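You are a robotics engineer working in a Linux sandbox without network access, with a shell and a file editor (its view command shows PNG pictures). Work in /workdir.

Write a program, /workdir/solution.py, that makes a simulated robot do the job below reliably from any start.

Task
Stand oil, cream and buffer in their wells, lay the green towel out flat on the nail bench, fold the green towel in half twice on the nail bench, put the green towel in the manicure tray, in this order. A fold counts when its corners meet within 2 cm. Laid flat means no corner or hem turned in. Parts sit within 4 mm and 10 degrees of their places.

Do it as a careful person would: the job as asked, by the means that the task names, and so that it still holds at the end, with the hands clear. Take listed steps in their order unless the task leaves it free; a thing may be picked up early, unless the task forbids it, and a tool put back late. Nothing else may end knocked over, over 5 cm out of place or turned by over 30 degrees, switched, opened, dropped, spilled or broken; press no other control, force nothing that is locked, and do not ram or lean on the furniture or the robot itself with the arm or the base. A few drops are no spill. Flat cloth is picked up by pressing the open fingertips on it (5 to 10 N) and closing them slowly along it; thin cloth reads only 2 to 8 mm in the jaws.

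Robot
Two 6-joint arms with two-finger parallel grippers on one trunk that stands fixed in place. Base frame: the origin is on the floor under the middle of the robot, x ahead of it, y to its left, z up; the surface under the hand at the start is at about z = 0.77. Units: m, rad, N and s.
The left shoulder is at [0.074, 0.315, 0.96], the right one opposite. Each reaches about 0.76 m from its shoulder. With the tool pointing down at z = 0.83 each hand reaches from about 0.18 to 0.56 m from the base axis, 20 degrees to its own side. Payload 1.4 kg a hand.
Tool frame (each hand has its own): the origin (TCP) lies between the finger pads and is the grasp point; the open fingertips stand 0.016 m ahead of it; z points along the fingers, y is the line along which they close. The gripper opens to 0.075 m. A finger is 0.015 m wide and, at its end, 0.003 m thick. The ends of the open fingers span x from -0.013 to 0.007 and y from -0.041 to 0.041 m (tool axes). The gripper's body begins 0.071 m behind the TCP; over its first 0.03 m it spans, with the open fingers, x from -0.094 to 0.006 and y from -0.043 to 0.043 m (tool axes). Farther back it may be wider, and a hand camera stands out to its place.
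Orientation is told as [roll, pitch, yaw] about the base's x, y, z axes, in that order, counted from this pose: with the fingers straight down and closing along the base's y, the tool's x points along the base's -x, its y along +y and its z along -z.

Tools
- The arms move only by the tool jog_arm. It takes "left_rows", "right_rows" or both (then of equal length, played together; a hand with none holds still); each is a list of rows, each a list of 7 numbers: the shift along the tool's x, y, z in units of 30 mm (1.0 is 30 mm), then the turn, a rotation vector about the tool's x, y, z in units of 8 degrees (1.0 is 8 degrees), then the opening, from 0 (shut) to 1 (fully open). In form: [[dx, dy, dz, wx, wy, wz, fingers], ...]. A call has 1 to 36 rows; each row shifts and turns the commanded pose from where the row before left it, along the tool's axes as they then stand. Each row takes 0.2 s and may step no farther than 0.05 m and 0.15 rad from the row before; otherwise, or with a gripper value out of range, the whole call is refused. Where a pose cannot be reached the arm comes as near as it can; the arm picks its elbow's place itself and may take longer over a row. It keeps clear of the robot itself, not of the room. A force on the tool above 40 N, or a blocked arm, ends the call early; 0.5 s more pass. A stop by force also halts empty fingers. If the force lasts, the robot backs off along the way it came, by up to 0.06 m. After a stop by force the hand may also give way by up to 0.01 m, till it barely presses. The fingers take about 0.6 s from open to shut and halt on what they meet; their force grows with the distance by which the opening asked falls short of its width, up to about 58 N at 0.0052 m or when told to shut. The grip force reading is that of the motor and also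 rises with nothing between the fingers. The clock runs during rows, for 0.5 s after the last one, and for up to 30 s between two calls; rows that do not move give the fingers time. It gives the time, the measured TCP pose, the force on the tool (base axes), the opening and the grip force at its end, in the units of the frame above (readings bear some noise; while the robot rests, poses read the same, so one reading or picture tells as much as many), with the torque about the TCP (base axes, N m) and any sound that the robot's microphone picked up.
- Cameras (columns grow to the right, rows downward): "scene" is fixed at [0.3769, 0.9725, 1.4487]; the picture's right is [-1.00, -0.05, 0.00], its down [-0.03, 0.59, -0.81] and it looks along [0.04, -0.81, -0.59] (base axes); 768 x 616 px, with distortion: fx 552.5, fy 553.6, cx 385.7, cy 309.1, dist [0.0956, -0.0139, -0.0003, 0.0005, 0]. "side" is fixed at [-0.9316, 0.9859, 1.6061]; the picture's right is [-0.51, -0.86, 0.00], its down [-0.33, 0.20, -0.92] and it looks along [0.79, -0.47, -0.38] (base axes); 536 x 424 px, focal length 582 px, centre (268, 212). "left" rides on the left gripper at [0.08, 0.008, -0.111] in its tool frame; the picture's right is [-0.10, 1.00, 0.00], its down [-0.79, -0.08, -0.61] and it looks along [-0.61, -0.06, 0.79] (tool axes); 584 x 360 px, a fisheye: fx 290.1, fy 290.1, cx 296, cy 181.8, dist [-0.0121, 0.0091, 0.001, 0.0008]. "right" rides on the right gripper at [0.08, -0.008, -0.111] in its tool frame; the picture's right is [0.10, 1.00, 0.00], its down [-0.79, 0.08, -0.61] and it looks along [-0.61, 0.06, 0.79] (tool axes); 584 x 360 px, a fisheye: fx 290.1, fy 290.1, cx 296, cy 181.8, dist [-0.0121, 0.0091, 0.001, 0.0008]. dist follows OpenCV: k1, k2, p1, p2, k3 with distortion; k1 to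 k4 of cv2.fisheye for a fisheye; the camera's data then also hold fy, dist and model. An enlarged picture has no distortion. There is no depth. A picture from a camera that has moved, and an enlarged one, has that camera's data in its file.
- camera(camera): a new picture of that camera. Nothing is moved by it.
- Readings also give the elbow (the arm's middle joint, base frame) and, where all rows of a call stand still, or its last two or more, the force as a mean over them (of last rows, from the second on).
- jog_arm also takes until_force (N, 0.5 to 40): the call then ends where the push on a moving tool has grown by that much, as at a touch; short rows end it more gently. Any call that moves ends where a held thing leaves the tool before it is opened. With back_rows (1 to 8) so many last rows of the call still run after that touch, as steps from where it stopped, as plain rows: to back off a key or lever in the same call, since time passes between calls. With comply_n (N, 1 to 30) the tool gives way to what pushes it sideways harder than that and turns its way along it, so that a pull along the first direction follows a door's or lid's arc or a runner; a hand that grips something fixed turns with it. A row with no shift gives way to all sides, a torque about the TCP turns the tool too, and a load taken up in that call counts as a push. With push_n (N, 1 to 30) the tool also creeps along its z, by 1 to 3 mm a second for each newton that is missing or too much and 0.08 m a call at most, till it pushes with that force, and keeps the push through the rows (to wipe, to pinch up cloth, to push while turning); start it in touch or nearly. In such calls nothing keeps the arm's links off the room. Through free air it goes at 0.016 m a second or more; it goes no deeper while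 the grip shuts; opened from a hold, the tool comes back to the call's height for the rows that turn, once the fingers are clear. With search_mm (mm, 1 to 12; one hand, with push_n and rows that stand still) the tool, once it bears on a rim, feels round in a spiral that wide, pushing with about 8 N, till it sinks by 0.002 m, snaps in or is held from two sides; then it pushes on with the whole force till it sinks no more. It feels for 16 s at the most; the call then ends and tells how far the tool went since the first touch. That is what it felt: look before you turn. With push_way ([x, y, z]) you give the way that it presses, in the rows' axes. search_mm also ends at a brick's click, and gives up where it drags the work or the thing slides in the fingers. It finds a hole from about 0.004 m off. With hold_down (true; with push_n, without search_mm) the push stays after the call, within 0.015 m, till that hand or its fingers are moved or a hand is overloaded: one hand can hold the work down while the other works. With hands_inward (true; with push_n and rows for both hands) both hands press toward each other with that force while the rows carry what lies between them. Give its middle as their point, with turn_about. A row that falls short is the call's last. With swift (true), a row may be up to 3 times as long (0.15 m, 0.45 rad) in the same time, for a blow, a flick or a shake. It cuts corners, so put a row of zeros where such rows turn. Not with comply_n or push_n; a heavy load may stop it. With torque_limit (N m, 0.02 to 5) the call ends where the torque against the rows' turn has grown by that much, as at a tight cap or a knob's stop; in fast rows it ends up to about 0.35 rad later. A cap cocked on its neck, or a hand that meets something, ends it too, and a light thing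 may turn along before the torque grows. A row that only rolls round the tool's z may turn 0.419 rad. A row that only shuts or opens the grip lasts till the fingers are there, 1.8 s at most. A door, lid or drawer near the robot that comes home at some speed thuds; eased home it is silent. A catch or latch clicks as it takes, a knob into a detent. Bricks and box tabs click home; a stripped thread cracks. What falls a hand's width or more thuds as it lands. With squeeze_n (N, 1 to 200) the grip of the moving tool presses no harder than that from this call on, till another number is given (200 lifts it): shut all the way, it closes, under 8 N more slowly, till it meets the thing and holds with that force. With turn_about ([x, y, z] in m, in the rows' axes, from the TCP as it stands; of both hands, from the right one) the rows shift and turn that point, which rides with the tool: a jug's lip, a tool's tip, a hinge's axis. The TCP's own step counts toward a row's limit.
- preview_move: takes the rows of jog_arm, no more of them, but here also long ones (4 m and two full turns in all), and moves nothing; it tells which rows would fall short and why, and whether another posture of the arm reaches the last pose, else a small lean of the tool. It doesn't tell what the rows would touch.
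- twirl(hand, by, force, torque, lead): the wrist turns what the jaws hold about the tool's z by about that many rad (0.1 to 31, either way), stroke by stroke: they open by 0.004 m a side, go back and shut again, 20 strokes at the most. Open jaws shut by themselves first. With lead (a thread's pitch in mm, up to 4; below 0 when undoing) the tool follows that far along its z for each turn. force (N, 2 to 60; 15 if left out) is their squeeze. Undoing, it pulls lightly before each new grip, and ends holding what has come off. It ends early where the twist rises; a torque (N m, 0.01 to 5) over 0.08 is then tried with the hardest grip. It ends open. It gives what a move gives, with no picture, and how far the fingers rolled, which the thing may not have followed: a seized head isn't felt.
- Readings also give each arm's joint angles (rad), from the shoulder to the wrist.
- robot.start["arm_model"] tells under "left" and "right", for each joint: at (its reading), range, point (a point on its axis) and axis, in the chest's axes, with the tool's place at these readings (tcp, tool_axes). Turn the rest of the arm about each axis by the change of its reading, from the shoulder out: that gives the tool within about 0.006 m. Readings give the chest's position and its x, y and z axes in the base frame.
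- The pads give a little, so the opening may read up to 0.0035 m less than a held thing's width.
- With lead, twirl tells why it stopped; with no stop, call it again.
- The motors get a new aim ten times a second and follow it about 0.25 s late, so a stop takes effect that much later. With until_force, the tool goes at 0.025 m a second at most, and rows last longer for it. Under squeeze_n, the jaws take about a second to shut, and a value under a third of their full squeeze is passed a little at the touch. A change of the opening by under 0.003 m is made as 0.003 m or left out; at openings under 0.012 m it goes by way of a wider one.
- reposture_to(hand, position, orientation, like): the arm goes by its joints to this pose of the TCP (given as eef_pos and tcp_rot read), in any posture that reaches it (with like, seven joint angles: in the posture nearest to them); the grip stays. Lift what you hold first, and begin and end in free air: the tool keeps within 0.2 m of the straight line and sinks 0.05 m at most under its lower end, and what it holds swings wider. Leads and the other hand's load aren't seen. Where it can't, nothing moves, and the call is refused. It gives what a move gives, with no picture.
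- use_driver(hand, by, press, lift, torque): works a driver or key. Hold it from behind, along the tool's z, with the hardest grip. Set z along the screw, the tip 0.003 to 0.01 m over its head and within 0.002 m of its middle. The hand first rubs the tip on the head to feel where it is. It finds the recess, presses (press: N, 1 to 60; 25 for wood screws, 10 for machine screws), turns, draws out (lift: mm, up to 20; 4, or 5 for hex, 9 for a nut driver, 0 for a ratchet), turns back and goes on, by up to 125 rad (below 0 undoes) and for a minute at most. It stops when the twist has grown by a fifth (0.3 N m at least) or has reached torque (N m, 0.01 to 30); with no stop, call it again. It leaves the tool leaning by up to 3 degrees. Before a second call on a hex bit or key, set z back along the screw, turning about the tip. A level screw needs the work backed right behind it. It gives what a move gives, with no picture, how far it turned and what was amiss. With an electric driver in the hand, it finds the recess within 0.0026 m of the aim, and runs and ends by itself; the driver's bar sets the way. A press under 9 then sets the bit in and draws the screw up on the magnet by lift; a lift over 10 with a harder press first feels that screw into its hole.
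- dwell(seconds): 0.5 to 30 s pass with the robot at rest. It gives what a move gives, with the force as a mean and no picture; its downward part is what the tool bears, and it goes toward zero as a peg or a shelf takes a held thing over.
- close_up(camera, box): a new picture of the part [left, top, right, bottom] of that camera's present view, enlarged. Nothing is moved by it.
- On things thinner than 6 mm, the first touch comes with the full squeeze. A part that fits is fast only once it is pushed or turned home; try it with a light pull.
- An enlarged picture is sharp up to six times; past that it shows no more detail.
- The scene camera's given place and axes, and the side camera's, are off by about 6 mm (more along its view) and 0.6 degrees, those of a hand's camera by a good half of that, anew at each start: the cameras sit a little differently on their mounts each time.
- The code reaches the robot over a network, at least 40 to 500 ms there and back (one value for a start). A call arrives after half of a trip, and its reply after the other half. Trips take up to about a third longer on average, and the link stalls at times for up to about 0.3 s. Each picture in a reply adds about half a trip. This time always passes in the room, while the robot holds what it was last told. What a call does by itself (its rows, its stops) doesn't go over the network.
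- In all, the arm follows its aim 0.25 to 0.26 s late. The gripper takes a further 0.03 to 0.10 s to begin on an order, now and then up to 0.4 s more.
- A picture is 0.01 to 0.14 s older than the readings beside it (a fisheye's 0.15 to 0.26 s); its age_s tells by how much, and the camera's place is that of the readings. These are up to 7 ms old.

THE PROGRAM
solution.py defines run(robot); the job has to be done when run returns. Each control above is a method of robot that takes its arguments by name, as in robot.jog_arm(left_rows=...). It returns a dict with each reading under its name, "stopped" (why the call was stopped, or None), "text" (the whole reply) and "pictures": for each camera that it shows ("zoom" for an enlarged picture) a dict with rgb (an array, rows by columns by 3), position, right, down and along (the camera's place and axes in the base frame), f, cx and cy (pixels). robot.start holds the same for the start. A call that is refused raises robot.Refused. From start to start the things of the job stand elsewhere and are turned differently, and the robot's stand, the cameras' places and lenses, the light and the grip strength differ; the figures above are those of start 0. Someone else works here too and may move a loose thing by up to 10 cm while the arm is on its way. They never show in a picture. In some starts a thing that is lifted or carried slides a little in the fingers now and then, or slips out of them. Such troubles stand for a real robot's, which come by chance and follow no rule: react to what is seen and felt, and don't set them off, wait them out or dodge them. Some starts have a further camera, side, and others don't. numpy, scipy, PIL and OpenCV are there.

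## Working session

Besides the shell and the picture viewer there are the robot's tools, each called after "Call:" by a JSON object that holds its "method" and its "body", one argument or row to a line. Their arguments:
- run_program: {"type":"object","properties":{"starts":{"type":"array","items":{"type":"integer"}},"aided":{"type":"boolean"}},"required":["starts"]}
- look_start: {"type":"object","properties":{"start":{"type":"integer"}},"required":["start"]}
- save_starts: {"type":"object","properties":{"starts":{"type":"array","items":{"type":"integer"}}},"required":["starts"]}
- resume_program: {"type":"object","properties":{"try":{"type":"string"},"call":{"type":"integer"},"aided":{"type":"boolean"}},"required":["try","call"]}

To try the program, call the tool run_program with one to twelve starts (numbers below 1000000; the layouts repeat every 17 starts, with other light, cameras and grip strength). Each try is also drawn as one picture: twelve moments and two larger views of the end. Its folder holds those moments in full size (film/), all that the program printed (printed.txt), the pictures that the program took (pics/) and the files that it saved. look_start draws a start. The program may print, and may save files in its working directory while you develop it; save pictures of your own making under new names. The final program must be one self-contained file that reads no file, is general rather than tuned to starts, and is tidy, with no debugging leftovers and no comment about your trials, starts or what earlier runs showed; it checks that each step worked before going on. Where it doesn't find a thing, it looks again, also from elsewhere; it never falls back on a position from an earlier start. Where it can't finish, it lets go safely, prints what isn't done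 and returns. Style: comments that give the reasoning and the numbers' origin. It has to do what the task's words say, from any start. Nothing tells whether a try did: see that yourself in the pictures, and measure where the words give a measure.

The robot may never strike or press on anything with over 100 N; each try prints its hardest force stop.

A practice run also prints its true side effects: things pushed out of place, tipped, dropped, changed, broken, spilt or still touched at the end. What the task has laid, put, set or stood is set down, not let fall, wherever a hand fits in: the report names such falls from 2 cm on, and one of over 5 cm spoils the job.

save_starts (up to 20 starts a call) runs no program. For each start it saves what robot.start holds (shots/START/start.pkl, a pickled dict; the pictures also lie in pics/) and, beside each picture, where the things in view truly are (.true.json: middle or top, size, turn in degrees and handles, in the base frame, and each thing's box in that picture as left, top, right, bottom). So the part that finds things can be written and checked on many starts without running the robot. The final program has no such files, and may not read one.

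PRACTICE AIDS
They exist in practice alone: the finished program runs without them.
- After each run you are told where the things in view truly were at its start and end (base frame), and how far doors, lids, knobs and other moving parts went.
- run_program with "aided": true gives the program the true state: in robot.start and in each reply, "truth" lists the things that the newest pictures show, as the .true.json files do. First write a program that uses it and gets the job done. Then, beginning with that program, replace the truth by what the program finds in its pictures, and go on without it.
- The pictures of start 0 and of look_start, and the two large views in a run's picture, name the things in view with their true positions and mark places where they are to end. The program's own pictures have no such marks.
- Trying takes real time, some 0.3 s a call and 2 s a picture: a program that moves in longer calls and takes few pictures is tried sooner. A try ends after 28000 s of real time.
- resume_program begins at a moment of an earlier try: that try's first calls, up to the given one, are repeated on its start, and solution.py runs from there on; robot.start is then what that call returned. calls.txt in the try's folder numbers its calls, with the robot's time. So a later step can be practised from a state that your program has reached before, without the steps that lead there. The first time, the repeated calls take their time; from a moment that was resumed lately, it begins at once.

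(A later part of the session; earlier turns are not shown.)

```bash
cd /workdir; python3 -c "
import json,pickle
for i in range(17):
    t=json.load(open(f'shots/{i}/pics/000_scene.true.json'))
    s=pickle.load(open(f'shots/{i}/start.pkl','rb'))
    P=s['pictures']
    print('==',i, s['left_eef_pos'], s['right_eef_pos'], P['scene']['position'], P['scene']['along'], P['scene']['f'], P['side']['position'] if 'side' in P else None)
    o=''
    for th in t['things']:
        if th['name'] in ('manicure tray','cuticle oil','hand cream','nail buffer','green towel','nail bench','dust extractor'):
            o+=' | '+th['name'].split()[-1]+' '+str(th.get('centre',th.get('top')))+' '+str(th.get('yaw',''))
    print(o)
"
```

```text
== 0 [0.214, 0.5134, 1.0108] [0.3973, -0.3025, 0.8844] [0.3769 0.9725 1.4487] [ 0.0413 -0.8063 -0.5901] 552.5 [-0.9316  0.9859  1.6061]
 | tray [0.47, 0.443, 0.781] 4.0 | oil [0.549, 0.388, 0.817] 14.0 | cream [0.403, 0.394, 0.799] -11.0 | buffer [0.48, 0.368, 0.821] 16.0 | towel [0.426, -0.219, 0.792]  | bench [0.522, 0.065, 0.77] -90.0 | tray [0.472, 0.413, 0.776] 4.0 | extractor [0.642, -0.335, 0.807] -90.0
== 1 [0.2523, 0.4729, 1.0103] [0.3027, -0.1376, 1.0148] [0.4897 0.8641 1.4704] [-0.0242 -0.7869 -0.6166] 516.8 [ 0.3977 -0.9699  1.1903]
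 | tray [0.469, 0.364, 0.781] 91.0 | oil [0.528, 0.44, 0.817] 101.0 | cream [0.515, 0.295, 0.799] 76.0 | buffer [0.544, 0.37, 0.821] 103.0 | towel [0.411, -0.439, 0.797]  | bench [0.522, -0.085, 0.77] -90.0 | tray [0.499, 0.365, 0.776] 91.0
== 2 [0.2176, 0.5105, 1.0116] [0.2638, -0.0612, 1.0146] [ 0.7184 -0.6467  1.5266] [-0.4195  0.6591 -0.6243] 702.8 [ 0.2612 -1.1853  1.2535]
 | tray [0.467, 0.395, 0.781] -90.0 | oil [0.407, 0.32, 0.817] -80.0 | cream [0.422, 0.465, 0.799] -105.0 | buffer [0.392, 0.39, 0.821] -78.0 | towel [0.424, -0.235, 0.8]  | bench [0.522, 0.065, 0.77] -90.0 | tray [0.437, 0.395, 0.776] -90.0
== 3 [0.2741, 0.4494, 1.0112] [0.2825, -0.1755, 1.0136] [ 0.5947 -0.8622  1.4219] [-0.2175  0.7862 -0.5785] 681.8 [0.429  0.8595 1.3496]
 | tray [0.519, 0.248, 0.781] -91.0 | oil [0.458, 0.173, 0.817] -81.0 | cream [0.475, 0.318, 0.799] -106.0 | buffer [0.444, 0.243, 0.821] -79.0 | towel [0.453, -0.438, 0.797]  | bench [0.572, -0.085, 0.77] -90.0 | tray [0.489, 0.248, 0.776] -91.0
== 4 [0.2642, 0.0611, 1.0161] [0.2798, -0.1793, 1.0138] [ 0.5745 -0.7069  1.6449] [-0.253   0.5979 -0.7606] 646.5 [0.1439 0.8029 1.2714]
 | tray [0.468, 0.244, 0.781] -87.0 | oil [0.411, 0.166, 0.817] -77.0 | cream [0.419, 0.312, 0.799] -102.0 | buffer [0.393, 0.236, 0.821] -75.0 | towel [0.393, -0.366, 0.794]  | bench [0.522, -0.085, 0.77] -90.0 | tray [0.438, 0.243, 0.776] -87.0
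== 5 [0.2378, 0.4908, 1.0108] [0.2622, -0.0693, 1.0145] [ 0.6499 -0.569   1.6601] [-0.3426  0.5423 -0.7672] 691.5 [0.445  1.2944 1.3503]
 | tray [0.467, 0.345, 0.781] -90.0 | oil [0.407, 0.27, 0.817] -80.0 | cream [0.422, 0.415, 0.799] -105.0 | buffer [0.392, 0.34, 0.821] -78.0 | towel [0.399, -0.334, 0.796]  | bench [0.522, 0.015, 0.77] -90.0 | tray [0.437, 0.345, 0.776] -90.0
== 6 [0.2604, 0.4685, 1.0113] [0.3039, -0.1349, 1.0144] [ 0.4456 -0.784   1.4746] [-0.1052  0.7638 -0.6368] 630.5 [0.4844 0.8779 1.3302]
 | tray [0.467, 0.283, 0.781] -89.0 | oil [0.408, 0.208, 0.817] -79.0 | cream [0.422, 0.353, 0.799] -104.0 | buffer [0.392, 0.278, 0.821] -77.0 | towel [0.361, -0.329, 0.787]  | bench [0.522, -0.035, 0.77] -90.0 | tray [0.437, 0.283, 0.776] -89.0
== 7 [0.2425, 0.4929, 1.011] [0.2662, -0.0481, 1.0148] [ 0.4917 -0.5036  1.7422] [-0.1711  0.4936 -0.8527] 593.0 [-0.0521  1.2134  1.3279]
 | tray [0.462, 0.329, 0.781] -92.0 | oil [0.4, 0.256, 0.817] -82.0 | cream [0.419, 0.4, 0.799] -107.0 | buffer [0.387, 0.326, 0.821] -80.0 | towel [0.423, -0.261, 0.799]  | bench [0.522, 0.015, 0.77] -90.0 | tray [0.432, 0.33, 0.776] -92.0
== 8 [0.2488, 0.4823, 1.0107] [0.2649, -0.0587, 1.015] [ 0.5392 -0.6199  1.6832] [-0.2257  0.5571 -0.7992] 622.2 [ 0.1441 -1.248   1.1674]
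 | tray [0.462, 0.344, 0.781] 88.0 | oil [0.524, 0.417, 0.817] 98.0 | cream [0.505, 0.272, 0.799] 73.0 | buffer [0.537, 0.346, 0.821] 100.0 | towel [0.422, -0.375, 0.795]  | bench [0.522, -0.035, 0.77] -90.0 | tray [0.492, 0.343, 0.776] 88.0
== 9 [0.2728, 0.449, 1.0117] [0.2993, -0.144, 1.014] [ 0.6982 -0.6518  1.6611] [-0.3323  0.5481 -0.7676] 667.2 [ 0.3085 -1.2919  1.254 ]
 | tray [0.517, 0.245, 0.781] -90.0 | oil [0.457, 0.17, 0.817] -80.0 | cream [0.472, 0.315, 0.799] -105.0 | buffer [0.442, 0.24, 0.821] -78.0 | towel [0.451, -0.383, 0.796]  | bench [0.572, -0.085, 0.77] -90.0 | tray [0.487, 0.245, 0.776] -90.0
== 10 [0.2603, 0.4654, 1.01] [0.2978, -0.148, 1.0145] [ 0.7027 -0.5182  1.7593] [-0.2839  0.4564 -0.8432] 656.5 [0.4763 0.9589 1.1513]
 | tray [0.561, 0.281, 0.781] -89.0 | oil [0.503, 0.205, 0.817] -79.0 | cream [0.515, 0.35, 0.799] -104.0 | buffer [0.487, 0.274, 0.821] -77.0 | towel [0.508, -0.331, 0.798]  | bench [0.622, -0.035, 0.77] -90.0 | tray [0.531, 0.28, 0.776] -89.0
== 11 [0.2428, 0.4848, 1.011] [0.2596, -0.0877, 1.0139] [0.5575 0.611  1.7195] [-0.1382 -0.5302 -0.8366] 473.4 [0.4811 0.9684 1.1671]
 | tray [0.522, 0.326, 0.781] -90.0 | oil [0.462, 0.252, 0.817] -80.0 | cream [0.477, 0.397, 0.799] -105.0 | buffer [0.447, 0.322, 0.821] -78.0 | towel [0.466, -0.324, 0.798]  | bench [0.572, 0.015, 0.77] -90.0 | tray [0.492, 0.327, 0.776] -90.0
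== 12 [0.2224, 0.507, 1.0114] [0.2682, -0.0303, 1.0142] [ 0.5924 -0.4829  1.7253] [-0.2346  0.5052 -0.8305] 613.6 [0.4459 1.0339 1.1301]
 | tray [0.517, 0.395, 0.781] -90.0 | oil [0.457, 0.32, 0.817] -80.0 | cream [0.472, 0.465, 0.799] -105.0 | buffer [0.442, 0.39, 0.821] -78.0 | towel [0.471, -0.302, 0.796]  | bench [0.572, 0.065, 0.77] -90.0 | tray [0.487, 0.395, 0.776] -90.0
== 13 [0.2206, 0.5067, 1.0106] [0.2633, -0.0708, 1.0141] [0.4802 0.7973 1.6113] [-0.0283 -0.6708 -0.7411] 503.6 [ 0.5129 -0.8591  1.0989]
 | tray [0.517, 0.395, 0.781] -90.0 | oil [0.457, 0.32, 0.817] -80.0 | cream [0.472, 0.465, 0.799] -105.0 | buffer [0.442, 0.39, 0.821] -78.0 | towel [0.449, -0.219, 0.796]  | bench [0.572, 0.065, 0.77] -90.0 | tray [0.487, 0.395, 0.776] -90.0
== 14 [0.2402, 0.4902, 1.0105] [0.2668, -0.0458, 1.0148] [ 0.7095 -0.5953  1.6864] [-0.3842  0.5218 -0.7617] 663.1 [ 0.5427 -1.2793  1.2114]
 | tray [0.464, 0.388, 0.781] 96.0 | oil [0.517, 0.468, 0.817] 106.0 | cream [0.516, 0.323, 0.799] 81.0 | buffer [0.538, 0.4, 0.821] 108.0 | towel [0.391, -0.325, 0.796]  | bench [0.522, -0.035, 0.77] -90.0 | tray [0.494, 0.391, 0.776] 96.0
== 15 [0.2774, 0.4475, 1.0117] [0.3062, -0.1333, 1.0146] [ 0.6834 -0.6821  1.5633] [-0.4264  0.5871 -0.6881] 683.4 [0.5025 0.8421 1.3115]
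 | tray [0.417, 0.245, 0.781] -90.0 | oil [0.357, 0.17, 0.817] -80.0 | cream [0.372, 0.315, 0.799] -105.0 | buffer [0.342, 0.24, 0.821] -78.0 | towel [0.338, -0.339, 0.791]  | bench [0.472, -0.085, 0.77] -90.0 | tray [0.387, 0.245, 0.776] -90.0
== 16 [0.2714, 0.4457, 1.0103] [0.2938, -0.1553, 1.0147] [ 0.779  -0.6636  1.6169] [-0.4085  0.5632 -0.7183] 701.8 [0.0058 0.7934 1.1189]
 | tray [0.52, 0.241, 0.781] -91.0 | oil [0.459, 0.166, 0.817] -81.0 | cream [0.476, 0.311, 0.799] -106.0 | buffer [0.445, 0.237, 0.821] -79.0 | towel [0.47, -0.382, 0.796]  | bench [0.572, -0.085, 0.77] -90.0 | tray [0.49, 0.241, 0.776] -91.0
```

```bash
cd /workdir; cat > solution.py <<'EOF'
import numpy as np, time, pickle
def run(robot):
    print([a for a in dir(robot) if not a.startswith('_')])
    print(robot.start.keys())
    t=time.time()
    r=robot.jog_arm(right_rows=[[0,0,-1,0,0,0,1]]*5)
    print(time.time()-t, {k:(v if k!='pictures' else list(v)) for k,v in r.items()})
    t=time.time()
    r=robot.camera(camera='right')
    print(time.time()-t, {k:(v if k!='pictures' else list(v)) for k,v in r.items()})
    t=time.time()
    r=robot.close_up(camera='scene', box=[220,360,460,560])
    print(time.time()-t, {k:(v if k!='pictures' else {a:{c:(d if c!='rgb' else d.shape) for c,d in b.items()} for a,b in v.items()}) for k,v in r.items() if k!='truth'})
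    r=robot.close_up(camera='right', box=[200,60,400,200])
    print(time.time()-t, {k:(v if k!='pictures' else {a:{c:(d if c!='rgb' else d.shape) for c,d in b.items()} for a,b in v.items()}) for k,v in r.items() if k!='truth'})
    r=robot.preview_move(right_rows=[[-15,0,0,0,0,0,1]])
    print(r)
    r=robot.dwell(seconds=0.5)
    print(r)
EOF
```

```text
(no output)
```

Call:
{"method": "run_program", "body": {
  "starts": [0],
  "aided": true
}}

```text
start 0: the program ran to its end; ended at 4 s after 6 calls; force stops 0; side effects: none; picture: runs/002_start0/film.png
truly, at the start (base frame, m): manicure tray middle [0.47, 0.443, 0.781], turned 4.0 degrees; cuticle oil middle [0.549, 0.388, 0.817], turned 14.0 degrees; hand cream middle [0.403, 0.394, 0.799], turned -11.0 degrees; nail buffer middle [0.48, 0.368, 0.821], turned 16.0 degrees; green towel middle [0.426, -0.219, 0.792], its own corners [[0.457, -0.149, 0.773], [0.317, -0.203, 0.773], [0.344, -0.318, 0.773], [0.535, -0.262, 0.842]], 26% lying open; nail bench top [0.522, 0.065, 0.77], turned -90.0 degrees; manicure tray top [0.472, 0.413, 0.776], turned 4.0 degrees; dust extractor switch middle [0.531, -0.44, 0.799], turned to -18.0 degrees (shut -18.0, open 18.0); dust extractor drawer middle [0.611, -0.305, 0.789], slid to -0.0 (shut 0.0, open 0.16); dust filter middle [0.622, -0.305, 0.798], turned -90.0 degrees; worn gel swatch middle [0.642, -0.305, 0.847], turned -90.0 degrees; pink t-shirt middle [0.459, -0.559, 0.803], its own corners (two of the hem, then the upper outer ends) [[0.45, -0.479, 0.771], [0.461, -0.55, 0.771], [0.359, -0.607, 0.771], [0.531, -0.503, 0.771]], the middle of its top edge [0.435, -0.644, 0.775], 20% lying open; dust extractor middle [0.642, -0.335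, 0.807], turned -90.0 degrees; nail drill switch middle [0.654, -0.615, 0.87], slid to -0.0 (shut 0.0, open 0.012); nail drill middle [0.67, -0.615, 0.878], turned -90.0 degrees; nail drill dock middle [0.662, -0.615, 0.802], turned -90.0 degrees
truly, at the end (base frame, m): manicure tray middle [0.47, 0.443, 0.781], turned 4.0 degrees; cuticle oil middle [0.549, 0.388, 0.817], turned 14.0 degrees; hand cream middle [0.403, 0.394, 0.799], turned -11.0 degrees; nail buffer middle [0.48, 0.368, 0.821], turned 16.0 degrees; green towel middle [0.426, -0.219, 0.792], its own corners [[0.457, -0.149, 0.773], [0.317, -0.203, 0.773], [0.344, -0.318, 0.773], [0.535, -0.262, 0.842]], 26% lying open; nail bench top [0.522, 0.065, 0.77], turned -90.0 degrees; manicure tray top [0.472, 0.413, 0.776], turned 4.0 degrees; dust extractor switch middle [0.531, -0.44, 0.799], turned to -18.0 degrees (shut -18.0, open 18.0); worn gel swatch middle [0.642, -0.305, 0.847], turned -90.0 degrees; dust extractor drawer middle [0.611, -0.305, 0.789], slid to -0.0 (shut 0.0, open 0.16); dust filter middle [0.622, -0.305, 0.798], turned -90.0 degrees; pink t-shirt middle [0.459, -0.559, 0.803], its own corners (two of the hem, then the upper outer ends) [[0.45, -0.479, 0.771], [0.461, -0.55, 0.771], [0.359, -0.607, 0.771], [0.531, -0.503, 0.771]], the middle of its top edge [0.435, -0.644, 0.775], 20% lying open; dust extractor middle [0.642, -0.335, 0.807], turned -90.0 degrees; nail drill switch middle [0.654, -0.615, 0.87], slid to -0.0 (shut 0.0, open 0.012); nail drill middle [0.67, -0.615, 0.878], turned -90.0 degrees
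truly, parts that move: dust extractor switch turns from -18 (shut) to 18 (open) degrees: -18 at the start, -18 to -18 on the way, -18 at the end; dust extractor drawer slides from 0 (shut) to 160 (open) mm: -0 at the start, -0 to -0 on the way, -0 at the end; nail drill switch slides from 0 (shut) to 12 (open) mm: -0 at the start, -0 to -0 on the way, -0 at the end
4.0, 'tilt': 0, 'foot_top_z': [0.77, 0.792]}, {'name': 'cuticle oil', 'centre': [0.549, 0.388, 0.817], 'size': [0.03, 0.03, 0.082], 'yaw': 14.0, 'tilt': 0, 'foot_top_z': [0.776, 0.858]}, {'name': 'hand cream', 'centre': [0.403, 0.394, 0.799], 'size': [0.047, 0.047, 0.046], 'yaw': -11.0, 'tilt': 0, 'foot_top_z': [0.776, 0.822]}, {'name': 'nail buffer', 'centre': [0.48, 0.368, 0.821], 'size': [0.025, 0.025, 0.09], 'yaw': 16.0, 'tilt': 0, 'foot_top_z': [0.776, 0.866]}, {'name': 'green towel', 'centre': [0.426, -0.219, 0.792], 'corners': [[0.344, -0.318, 0.773], [0.526, -0.29, 0.826], [0.487, -0.164, 0.776], [0.337, -0.161, 0.806]], 'top_z': 0.842, 'own_corners': [[0.457, -0.149, 0.773], [0.317, -0.203, 0.773], [0.344, -0.318, 0.773], [0.535, -0.262, 0.842]], 'lies_open': 0.26}, {'name': 'nail bench', 'top': [0.522, 0.065, 0.77], 'size': [1.4, 0.43], 'yaw': -90.0}, {'name': 'manicure tray', 'top': [0.472, 0.413, 0.776], 'size': [0.26, 0.204], 'yaw': 4.0}, {'name': 'dust extractor switch', 'centre': [0.531, -0.44, 0.799], 'handles': [[0.526, -0.44, 0.798]], 'moves': 'turns', 'axis': [0.0, 1.0, 0.0], 'pivot': [0.542, -0.44, 0.803], 'now': -18.0, 'shut_open': [-18.0, 18.0]}, {'name': 'worn gel swatch', 'centre': [0.642, -0.305, 0.847], 'size': [0.06, 0.06, 0.014], 'yaw': -90.0, 'tilt': 0, 'foot_top_z': [0.84, 0.854]}, {'name': 'dust extractor drawer', 'centre': [0.611, -0.305, 0.789], 'handles': [[0.527, -0.305, 0.804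]], 'moves': 'slides', 'axis': [-1.0, 0.0, 0.0], 'now': -0.0, 'shut_open': [0.0, 0.16]}, {'name': 'dust filter', 'centre': [0.622, -0.305, 0.798], 'size': [0.12, 0.09, 0.034], 'yaw': -90.0, 'tilt': 0, 'foot_top_z': [0.781, 0.815]}, {'name': 'pink t-shirt', 'centre': [0.459, -0.559, 0.803], 'corners': [[0.413, -0.656, 0.772], [0.546, -0.497, 0.784], [0.502, -0.457, 0.771], [0.342, -0.605, 0.781]], 'top_z': 0.885, 'own_corners': [[0.45, -0.479, 0.771], [0.461, -0.55, 0.771], [0.359, -0.607, 0.771], [0.531, -0.503, 0.771]], 'lies_open': 0.2, 'neck': [0.435, -0.644, 0.775]}, {'name': 'dust extractor', 'centre': [0.642, -0.335, 0.807], 'size': [0.28, 0.2, 0.075], 'yaw': -90.0, 'tilt': 0, 'foot_top_z': [0.77, 0.845]}, {'name': 'nail drill switch', 'centre': [0.654, -0.615, 0.87], 'handles': [[0.652, -0.615, 0.87]], 'moves': 'slides', 'axis': [0.0, 0.0, 1.0], 'now': -0.0, 'shut_open': [0.0, 0.012]}, {'name': 'nail drill', 'centre': [0.67, -0.615, 0.878], 'size': [0.026, 0.025, 0.167], 'yaw': -90.0, 'tilt': 0, 'foot_top_z': [0.795, 0.962]}], 'pictures': {}}
```

```bash
cd /workdir; ls -R runs | head -50; cat runs/002_start0/calls.txt; python3 - <<'EOF'
import re
for l in open('runs/002_start0/printed.txt'):
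    l=re.sub(r"'truth': \[.*\}\]","TRUTH",l)
    print(l[:2600])
EOF
```

```text
runs:
002_start0

runs/002_start0:
calls.txt
film
film.png
pics
printed.txt
solution.py

runs/002_start0/film:
00_0s.png
01_0s.png
02_0s.png
03_0s.png
04_0s.png
05_0s.png
06_4s.png
07_4s.png
08_4s.png
09_4s.png
10_4s.png
11_4s.png

runs/002_start0/pics:
000_left.json
000_left.png
000_right.json
000_right.png
000_scene.json
000_scene.png
000_side.json
000_side.png
002_right.json
002_right.png
003_zoom.json
003_zoom.png
004_zoom.json
004_zoom.png
1 1.6 s jog_arm
2 1.8 s camera
3 2.0 s close_up
4 2.3 s close_up
5 2.5 s preview_move
6 3.7 s dwell
['Refused', 'start']

dict_keys(['stopped', 'text', 'time', 'left_eef_pos', 'left_tcp_rot', 'left_contact_force', 'left_moment', 'left_opening', 'left_gripper_force', 'left_joint angles', 'left_elbow', 'right_eef_pos', 'right_tcp_rot', 'right_contact_force', 'right_moment', 'right_opening', 'right_gripper_force', 'right_joint angles', 'right_elbow', 'chest position', 'chest axes', 'truth', 'pictures', 'arm_model'])

1.7760183811187744 {'stopped': None, 'text': "time: 1.6\nleft_eef_pos: [0.2141, 0.5134, 1.0108]\nleft_tcp_rot: [0.003, 0.007, 0.01]\nleft_contact_force: [-0.6, -0.4, 0.5]\nleft_moment: [0.01, -0.02, 0.02]\nleft_opening: 0.075\nleft_gripper_force: 0.1\nleft_joint angles: [-0.82, 0.08, 0.0, 1.62, 1.443, 1.578, -0.81]\nleft_elbow: [0.088, 0.3301, 1.223]\nright_eef_pos: [0.4006, -0.3024, 1.0036]\nright_tcp_rot: [-0.005, -0.009, 0.005]\nright_contact_force: [-0.3, -0.8, -2.7]\nright_moment: [0.0, -0.07, 0.02]\nright_opening: 0.075\nright_gripper_force: 0.2\nright_joint angles: [-0.003, 0.449, 0.0, 1.176, 1.508, 1.576, -0.009]\nright_elbow: [0.1951, -0.3001, 1.198]\nright hand out of reach, approached as far as the arm can: row 5 (row 5: joint 4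 at its end (1 is at the shoulder); short by 0.022 m and 0.0 rad)\nright joints allow a turn about the tool's z of: [2.094, -2.094]\nchest position: [0.0001, -0.0, 0.9601]\nchest axes: [[1.0, 0.0, 0.0], [0.0, 1.0, 0.0], [0.0, 0.0, 1.0]]", 'time': 1.6, 'left_eef_pos': [0.2141, 0.5134, 1.0108], 'left_tcp_rot': [0.003, 0.007, 0.01], 'left_contact_force': [-0.6, -0.4, 0.5], 'left_moment': [0.01, -0.02, 0.02], 'left_opening': 0.075, 'left_gripper_force': 0.1, 'left_joint angles': [-0.82, 0.08, 0.0, 1.62, 1.443, 1.578, -0.81], 'left_elbow': [0.088, 0.3301, 1.223], 'right_eef_pos': [0.4006, -0.3024, 1.0036], 'right_tcp_rot': [-0.005, -0.009, 0.005], 'right_contact_force': [-0.3, -0.8, -2.7], 'right_moment': [0.0, -0.07, 0.02], 'right_opening': 0.075, 'right_gripper_force': 0.2, 'right_joint angles': [-0.003, 0.449, 0.0, 1.176, 1.508, 1.576, -0.009], 'right_elbow': [0.1951, -0.3001, 1.198], 'right hand out of reach, approached as far as the arm can': 'row 5 (row 5: joint 4 at its end (1 is at the shoulder); short by 0.022 m and 0.0 rad)', "right joints allow a turn about the tool's z of": [2.094, -2.094], 'chest position': [0.0001, -0.0, 0.9601], 'chest axes': [[1.0, 0.0, 0.0], [0.0, 1.0, 0.0], [0.0, 0.0, 1.0]], TRUTH, 'pictures': []}

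1.725778579711914 {'stopped': None, 'text': 'taken', 'taken': '', TRUTH, 'pictures': ['right']}

3.7352144718170166 {'stopped': None, 'text': '3.14 times; it has an f, cx and cy of its own', '3.14 times; it has an f, cx and cy of its own': '', 'pictures': {'zoom': {'position': array([0.3769, 0.9725, 1.4487]), 'right': array([-0.9987, -0.0511,  0.    ]), 'down': array([-0.0302,  0.5893, -0.8074]), 'along': array([ 0.0413, -0.8063, -0.5901]), 'f': 1736.4, 'cx': 525.7, 'cy': -158.3, 'age_s': 0.129, 'rgb': (614, 768, 3)}}}

7.523021459579468 {'stopped': None, 'text': '2.62 times; it has an f, cx and cy of its own', '2.62 times; it has an f, cx and cy of its own': '', 'pictures': {'zoom': {'position': array([ 0.3188, -0.3094,  1.115 ]), 'right': array([-0.1044,  0.9945, -0.0066]), 'down': array([0.7878, 0.0868, 0.6099]), 'along': array([ 0.6071,  0.0584, -0.7925]), 'f': 759.5, 'cx': 279.1, 'cy': 445.3, 'age_s': 0.245, 'rgb': (584, 584, 3)}}}

{'stopped': None, 'text': 'right hand would fall short: row 1 (row 1: joint 4 at its end (1 is at the shoulder); short by 0.445 m and 0.0 rad; no clear posture reaches the last pose from here)', 'right hand would fall short': 'row 1 (row 1: joint 4 at its end (1 is at the shoulder); short by 0.445 m and 0.0 rad; no clear posture reaches the last pose from here)', TRUTH, 'pictures': {}}

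{'stopped': None, 'text': 'time: 3.7\nleft_eef_pos: [0.2141, 0.5134, 1.0108]\nleft_tcp_rot: [0.003, 0.007, 0.01]\nleft_contact_force: [-0.2, -0.1, 0.5]\nleft_mean force: [-0.02, -0.31, 0.26]\nleft_moment: [0.02, 0.0, -0.03]\nleft_opening: 0.075\nleft_gripper_force: 0.1\nleft_joint angles: [-0.82, 0.08, 0.0, 1.62, 1.443, 1.578, -0.81]\nleft_elbow: [0.088, 0.3301, 1.223]\nright_eef_pos: [0.3979, -0.3023, 1.0042]\nright_tcp_rot: [-0.005, 0.002, 0.007]\nright_contact_force: [0.6, -0.3, -2.2]\nright_mean force: [0.25, -0.68, -2.04]\nright_moment: [0.02, -0.05, 0.02]\nright_opening: 0.075\nright_gripper_force: 0.0\nright_joint angles: [-0.002, 0.449, 0.0, 1.176, 1.517, 1.576, -0.009]\nright_elbow: [0.1951, -0.3001, 1.198]\nchest position: [0.0001, -0.0, 0.9601]\nchest axes: [[1.0, 0.0, 0.0], [0.0, 1.0, 0.0], [0.0, 0.0, 1.0]]', 'time': 3.7, 'left_eef_pos': [0.2141, 0.5134, 1.0108], 'left_tcp_rot': [0.003, 0.007, 0.01], 'left_contact_force': [-0.2, -0.1, 0.5], 'left_mean force': [-0.02, -0.31, 0.26], 'left_moment': [0.02, 0.0, -0.03], 'left_opening': 0.075, 'left_gripper_force': 0.1, 'left_joint angles': [-0.82, 0.08, 0.0, 1.62, 1.443, 1.578, -0.81], 'left_elbow': [0.088, 0.3301, 1.223], 'right_eef_pos': [0.3979, -0.3023, 1.0042], 'right_tcp_rot': [-0.005, 0.002, 0.007], 'right_contact_force': [0.6, -0.3, -2.2], 'right_mean force': [0.25, -0.68, -2.04], 'right_moment': [0.02, -0.05, 0.02], 'right_opening': 0.075, 'right_gripper_force': 0.0, 'right_joint angles': [-0.002, 0.449, 0.0, 1.176, 1.517, 1.576, -0.009], 'right_elbow': [0.1951, -0.3001, 1.198], 'chest position': [0.0001, -0.0, 0.9601], 'chest axes': [[1.0, 0.0, 0.0], [0.0, 1.0, 0.0], [0.0, 0.0, 1.0]], TRUTH, 'pictures': {}}
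```

View /workdir/runs/002_start0/film.png

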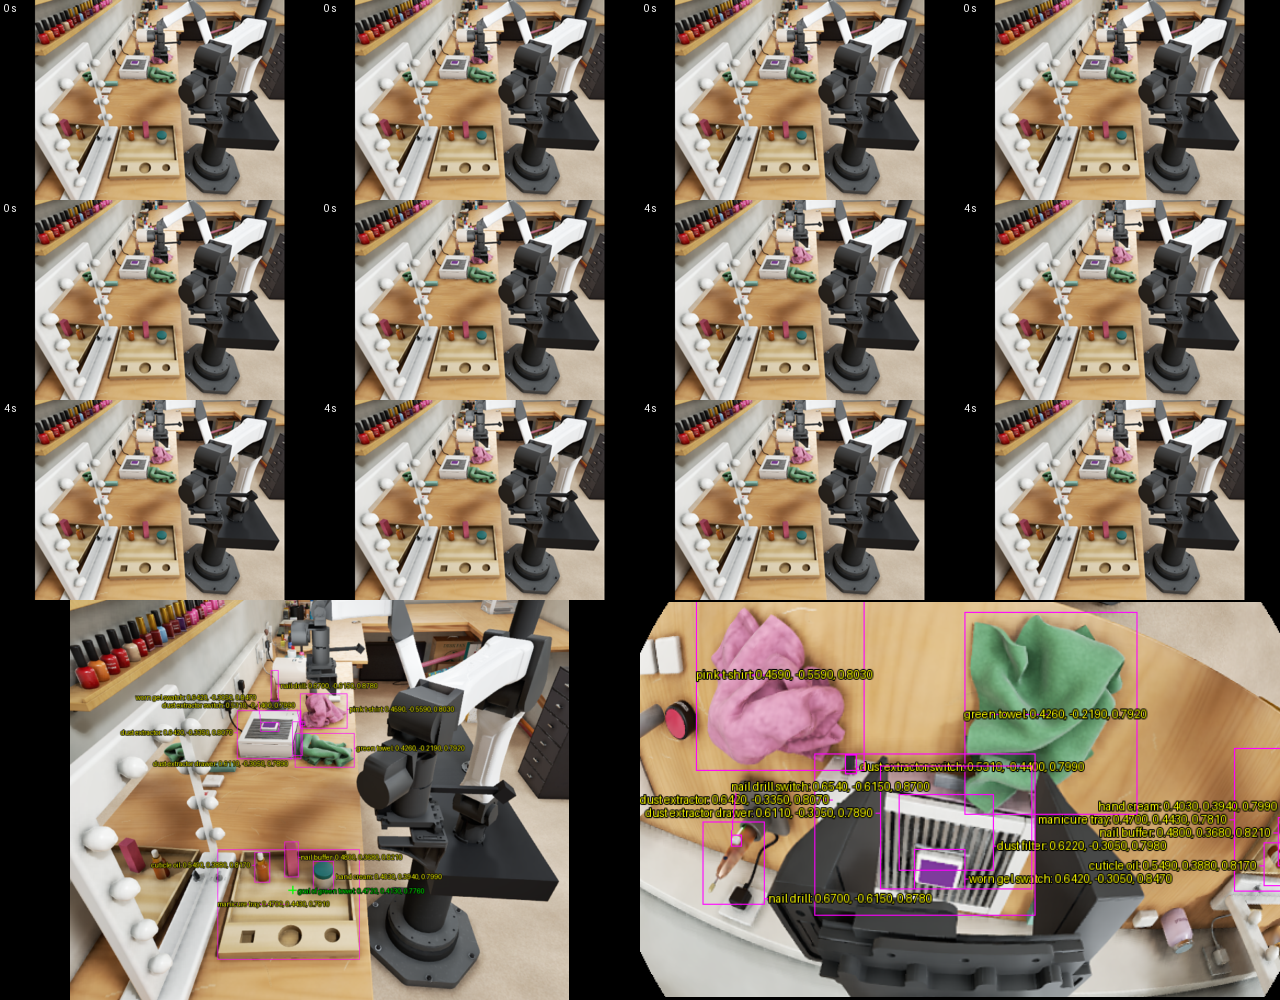

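View /workdir/runs/002_start0/pics/003_zoom.png

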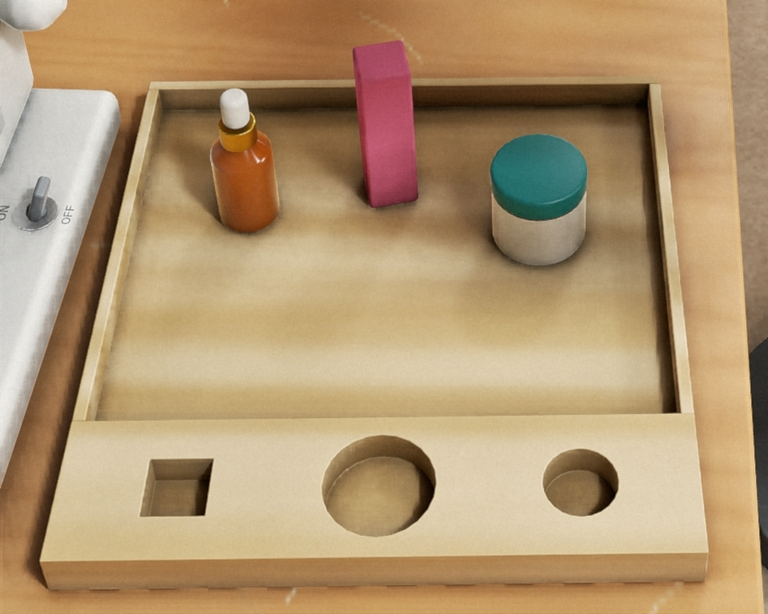

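View /workdir/runs/002_start0/pics/004_zoom.png

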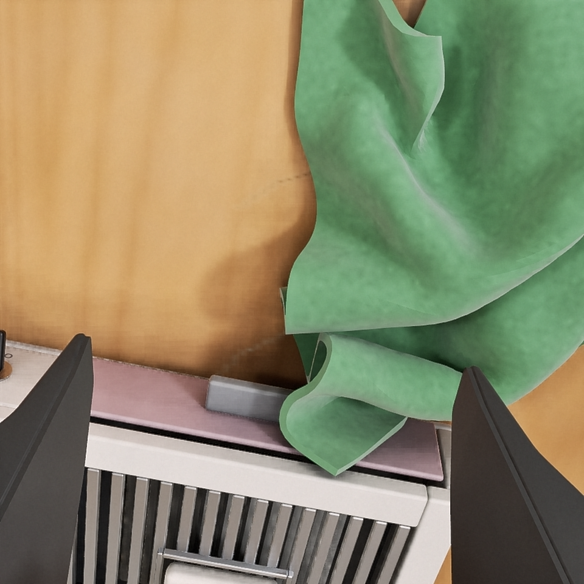

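Call:
{"method": "save_starts", "body": {
  "starts": [17,18,19,20,21,22,27,28,34,35,36,44]
}}

```text
shots/17: start.pkl, pics/000_scene.true.json, pics/000_right.true.json, pics/000_left.true.json, pics/000_side.true.json
shots/18: start.pkl, pics/000_scene.true.json, pics/000_right.true.json, pics/000_left.true.json, pics/000_side.true.json
shots/19: start.pkl, pics/000_scene.true.json, pics/000_right.true.json, pics/000_left.true.json, pics/000_side.true.json
shots/20: start.pkl, pics/000_scene.true.json, pics/000_right.true.json, pics/000_left.true.json, pics/000_side.true.json
shots/21: start.pkl, pics/000_scene.true.json, pics/000_right.true.json, pics/000_left.true.json, pics/000_side.true.json
shots/22: start.pkl, pics/000_scene.true.json, pics/000_right.true.json, pics/000_left.true.json, pics/000_side.true.json
shots/27: start.pkl, pics/000_scene.true.json, pics/000_right.true.json, pics/000_left.true.json, pics/000_side.true.json
shots/28: start.pkl, pics/000_scene.true.json, pics/000_right.true.json, pics/000_left.true.json, pics/000_side.true.json
shots/34: start.pkl, pics/000_scene.true.json, pics/000_right.true.json, pics/000_left.true.json, pics/000_side.true.json
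shots/35: start.pkl, pics/000_scene.true.json, pics/000_right.true.json, pics/000_left.true.json, pics/000_side.true.json
shots/36: start.pkl, pics/000_scene.true.json, pics/000_right.true.json, pics/000_left.true.json, pics/000_side.true.json
shots/44: start.pkl, pics/000_scene.true.json, pics/000_right.true.json, pics/000_left.true.json, pics/000_side.true.json
```

```bash
cd /workdir; mkdir -p src; cat > tools.py <<'EOF'
import json, pickle, numpy as np, cv2, glob, os
from PIL import Image
def loadpic(path):
    d=json.load(open(path[:-4]+'.json'))
    d={k:(np.array(v) if isinstance(v,list) else v) for k,v in d.items()}
    d['rgb']=np.array(Image.open(path).convert('RGB'))
    return d
def start(i): return pickle.load(open(f'/workdir/shots/{i}/start.pkl','rb'))
def truth(i):
    t=json.load(open(f'/workdir/shots/{i}/pics/000_scene.true.json'))['things']
    return tdict(t)
def tdict(t):
    o={}
    for th in t:
        o[th['name']+('_top' if 'top' in th else '')]=th
    return o
def proj(p,X):
    X=np.asarray(X,float); sh=X.shape[:-1]; X=X.reshape(-1,3)
    R=np.array([p['right'],p['down'],p['along']]); c=(X-p['position'])@R.T
    m=p.get('model'); 
    if m=='fisheye':
        r=np.hypot(c[:,0],c[:,1]); th=np.arctan2(r,c[:,2]); k=p['dist']
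        td=th*(1+k[0]*th**2+k[1]*th**4+k[2]*th**6+k[3]*th**8); x=c[:,0]/r*td; y=c[:,1]/r*td
    else:
        x=c[:,0]/c[:,2]; y=c[:,1]/c[:,2]
        if m=='radial':
            k=p['dist']; r2=x*x+y*y; g=1+k[0]*r2+k[1]*r2**2+k[4]*r2**3
            x,y=x*g+2*k[2]*x*y+k[3]*(r2+2*x*x), y*g+k[2]*(r2+2*y*y)+2*k[3]*x*y
    return np.stack([p['f']*x+p['cx'],p.get('fy',p['f'])*y+p['cy']],-1).reshape(sh+(2,))
def rectify(p,x0,x1,y0,y1,z,res):
    # picture as seen from the robot: up = +x, left = +y
    xs=np.arange(x1,x0,-res); ys=np.arange(y1,y0,-res)
    X,Y=np.meshgrid(xs,ys,indexing='ij')
    uv=proj(p,np.stack([X,Y,np.full_like(X,z)],-1)).astype(np.float32)
    return cv2.remap(p['rgb'],uv[...,0],uv[...,1],cv2.INTER_LINEAR)
def save(im,name): Image.fromarray(im).save('/workdir/v/'+name)
def grid(ims,cols,size=None):
    if size: ims=[cv2.resize(i,size,interpolation=cv2.INTER_AREA) for i in ims]
    h=max(i.shape[0] for i in ims); w=max(i.shape[1] for i in ims)
    rows=(len(ims)+cols-1)//cols
    W=np.zeros((rows*h,cols*w,3),np.uint8)
    for k,i in enumerate(ims): W[(k//cols)*h:(k//cols)*h+i.shape[0],(k%cols)*w:(k%cols)*w+i.shape[1]]=i
    return W
EOF
python3 - <<'EOF'
from tools import *
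p=loadpic('runs/002_start0/pics/003_zoom.png')
a=np.radians(4); R=np.array([[np.cos(a),-np.sin(a)],[np.sin(a),np.cos(a)]])
res=0.00033
u=np.arange(-0.165,0.165,res); U,V=np.meshgrid(u,-u)
P=np.stack([U,V],-1)@R.T+[0.47,0.443]
uv=proj(p,np.concatenate([P,np.full(U.shape+(1,),0.792)],-1)).astype(np.float32)
im=cv2.remap(p['rgb'],uv[...,0],uv[...,1],cv2.INTER_LINEAR)
save(im,'tray.png')
ims=[]
for i in (7,11):
    s=start(i); t=truth(i); c=t['nail bench_top']['top']
    im=rectify(s['pictures']['scene'],c[0]-0.3,c[0]+0.3,c[1]-0.55,c[1]+0.55,0.77,0.001).copy()
    for k in range(0,1100,100): cv2.line(im,(k,0),(k,600),(0,0,255),1)
    for k in range(0,600,100): cv2.line(im,(0,k),(1100,k),(0,0,255),1)
    ims.append(im)
save(grid(ims,1),'bench.png')
EOF
```

```text
(no output)
```

View /workdir/v/tray.png

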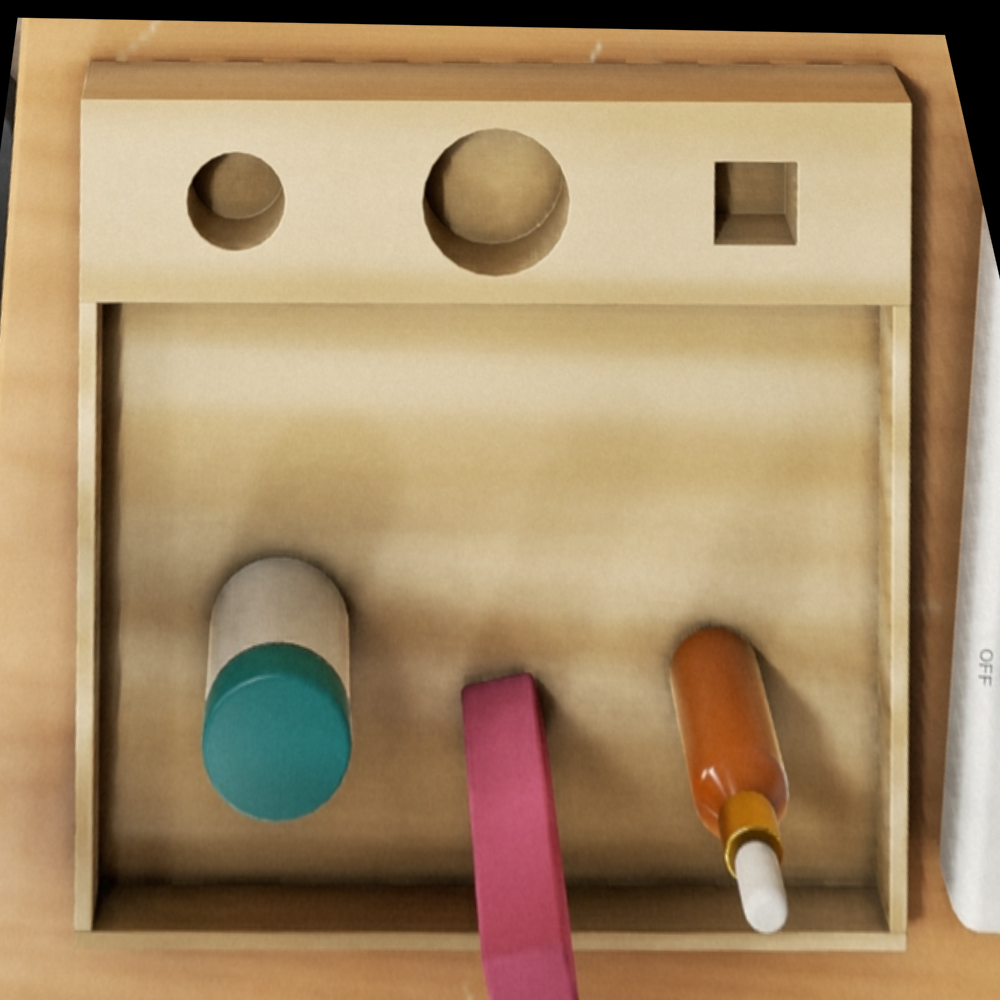

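View /workdir/v/bench.png

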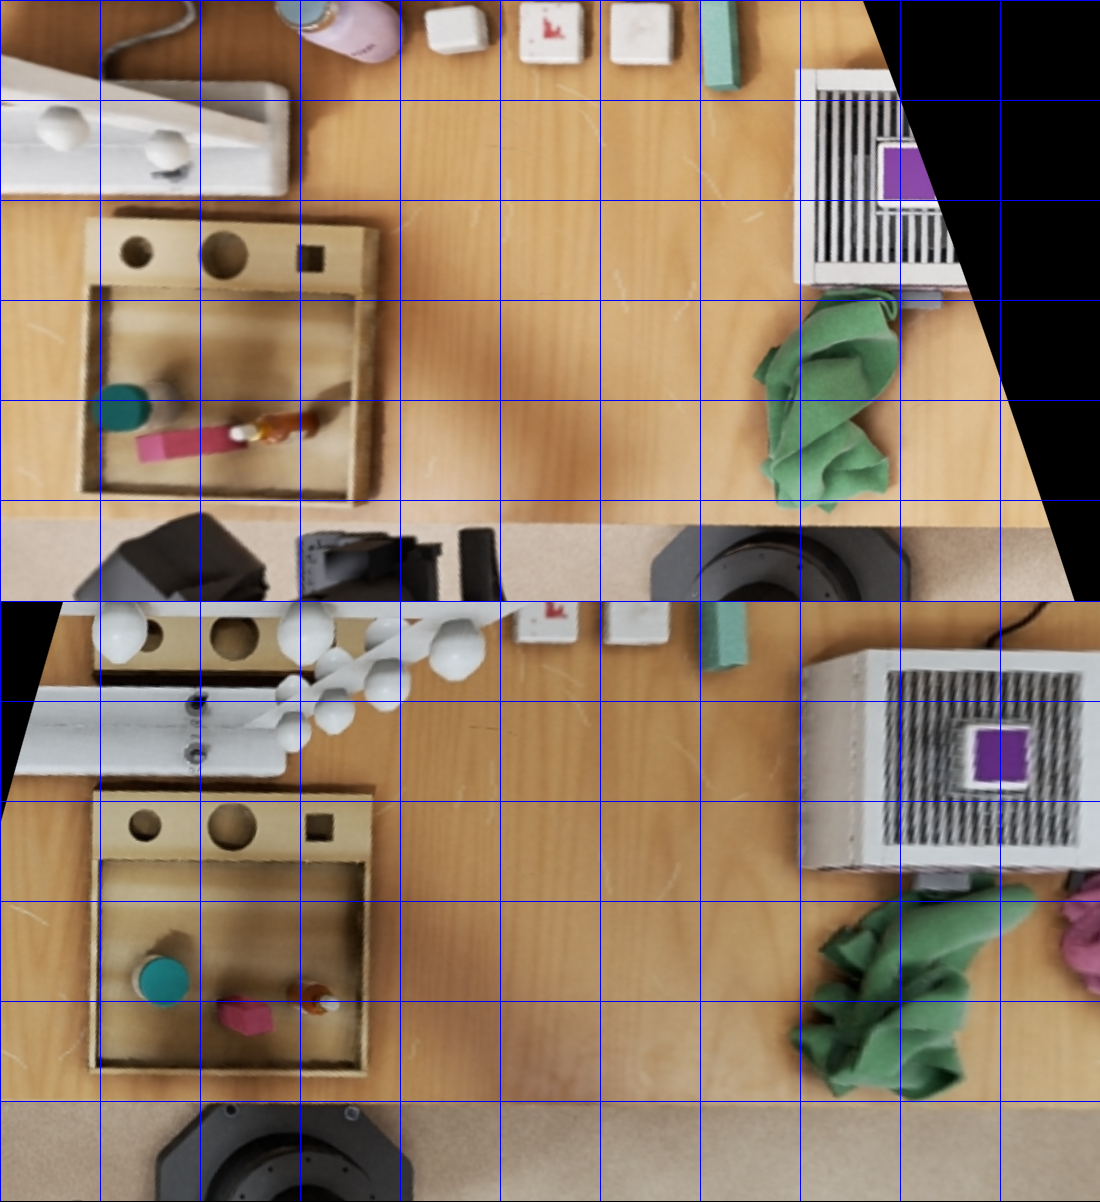

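```bash
cd /workdir; python3 - <<'EOF'
from tools import *
np.set_printoptions(precision=3,suppress=True,linewidth=200)
for g in [(0,17,34),(1,18,35),(2,19,36),(10,27,44),(11,28)]:
    for i in g:
        s=start(i); t=truth(i); P=s['pictures']
        print(i,t['manicure tray']['centre'],t['green towel']['own_corners'],P['scene']['position'],P['scene']['along'],P['scene']['f'],P['left']['f'],P['left']['rgb'].shape,P['left'].get('model'),'side' in P, s['left_eef_pos'])
EOF
```

```text
0 [0.47, 0.443, 0.781] [[0.457, -0.149, 0.773], [0.317, -0.203, 0.773], [0.344, -0.318, 0.773], [0.535, -0.262, 0.842]] [0.377 0.973 1.449] [ 0.041 -0.806 -0.59 ] 552.5 290.1 (360, 584, 3) fisheye True [0.214, 0.5134, 1.0108]
17 [0.47, 0.443, 0.781] [[0.457, -0.149, 0.773], [0.317, -0.203, 0.773], [0.344, -0.318, 0.773], [0.535, -0.262, 0.842]] [0.645 0.71  1.72 ] [-0.236 -0.519 -0.822] 447.6 290.1 (360, 584, 3) fisheye True [0.2139, 0.5135, 1.0116]
34 [0.47, 0.443, 0.781] [[0.457, -0.15, 0.773], [0.316, -0.203, 0.773], [0.344, -0.318, 0.773], [0.535, -0.262, 0.842]] [ 0.483 -0.807  1.931] [-0.084  0.641 -0.763] 804.8 290.1 (360, 584, 3) fisheye True [0.2142, 0.5127, 1.0108]
1 [0.469, 0.364, 0.781] [[0.45, -0.378, 0.773], [0.304, -0.426, 0.773], [0.338, -0.396, 0.825], [0.535, -0.52, 0.805]] [0.49  0.864 1.47 ] [-0.024 -0.787 -0.617] 516.8 290.1 (360, 584, 3) fisheye True [0.2523, 0.4729, 1.0103]
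18 [0.469, 0.364, 0.781] [[0.45, -0.378, 0.773], [0.304, -0.426, 0.773], [0.338, -0.396, 0.825], [0.535, -0.52, 0.805]] [ 0.587 -0.708  1.651] [-0.275  0.595 -0.755] 623.6 290.1 (360, 584, 3) fisheye True [0.2534, 0.4754, 1.0115]
35 [0.469, 0.364, 0.781] [[0.451, -0.378, 0.773], [0.305, -0.425, 0.773], [0.338, -0.396, 0.825], [0.535, -0.52, 0.805]] [ 0.63  -0.841  1.465] [-0.322  0.735 -0.597] 685.0 290.1 (360, 584, 3) fisheye True [0.2536, 0.4755, 1.0111]
2 [0.467, 0.395, 0.781] [[0.449, -0.172, 0.773], [0.315, -0.236, 0.773], [0.334, -0.213, 0.816], [0.54, -0.27, 0.845]] [ 0.718 -0.647  1.527] [-0.419  0.659 -0.624] 702.8 290.1 (360, 584, 3) fisheye True [0.2176, 0.5105, 1.0116]
19 [0.467, 0.395, 0.781] [[0.449, -0.172, 0.773], [0.315, -0.236, 0.773], [0.334, -0.213, 0.816], [0.54, -0.27, 0.845]] [ 0.759 -0.455  1.696] [-0.435  0.465 -0.771] 640.8 290.1 (360, 584, 3) fisheye True [0.3257, 0.2959, 1.0143]
36 [0.467, 0.395, 0.781] [[0.449, -0.172, 0.773], [0.315, -0.236, 0.773], [0.334, -0.213, 0.816], [0.54, -0.27, 0.845]] [0.759 0.927 1.922] [-0.285 -0.587 -0.758] 684.2 290.1 (360, 584, 3) fisheye True [0.3178, 0.2376, 1.0143]
10 [0.561, 0.281, 0.781] [[0.554, -0.277, 0.773], [0.403, -0.32, 0.773], [0.422, -0.305, 0.813], [0.614, -0.394, 0.825]] [ 0.703 -0.518  1.759] [-0.284  0.456 -0.843] 656.5 290.1 (360, 584, 3) fisheye True [0.2603, 0.4654, 1.01]
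27 [0.561, 0.281, 0.781] [[0.554, -0.277, 0.773], [0.403, -0.32, 0.773], [0.422, -0.305, 0.813], [0.614, -0.394, 0.825]] [ 0.296 -0.795  1.459] [ 0.256  0.747 -0.614] 659.3 290.1 (360, 584, 3) fisheye True [0.2612, 0.4672, 1.0111]
44 [0.561, 0.281, 0.781] [[0.554, -0.277, 0.773], [0.403, -0.32, 0.773], [0.422, -0.305, 0.813], [0.614, -0.394, 0.825]] [ 0.481 -0.659  1.668] [-0.008  0.607 -0.795] 566.5 290.1 (360, 584, 3) fisheye True [0.2593, 0.4646, 1.0104]
11 [0.522, 0.326, 0.781] [[0.508, -0.268, 0.773], [0.362, -0.288, 0.773], [0.394, -0.262, 0.816], [0.585, -0.417, 0.8]] [0.557 0.611 1.72 ] [-0.138 -0.53  -0.837] 473.4 290.1 (360, 584, 3) fisheye True [0.2428, 0.4848, 1.011]
28 [0.522, 0.326, 0.781] [[0.508, -0.268, 0.773], [0.362, -0.288, 0.773], [0.394, -0.262, 0.816], [0.585, -0.417, 0.8]] [ 0.681 -0.952  1.771] [-0.22   0.717 -0.661] 804.8 290.1 (360, 584, 3) fisheye True [0.2437, 0.4854, 1.0106]
```

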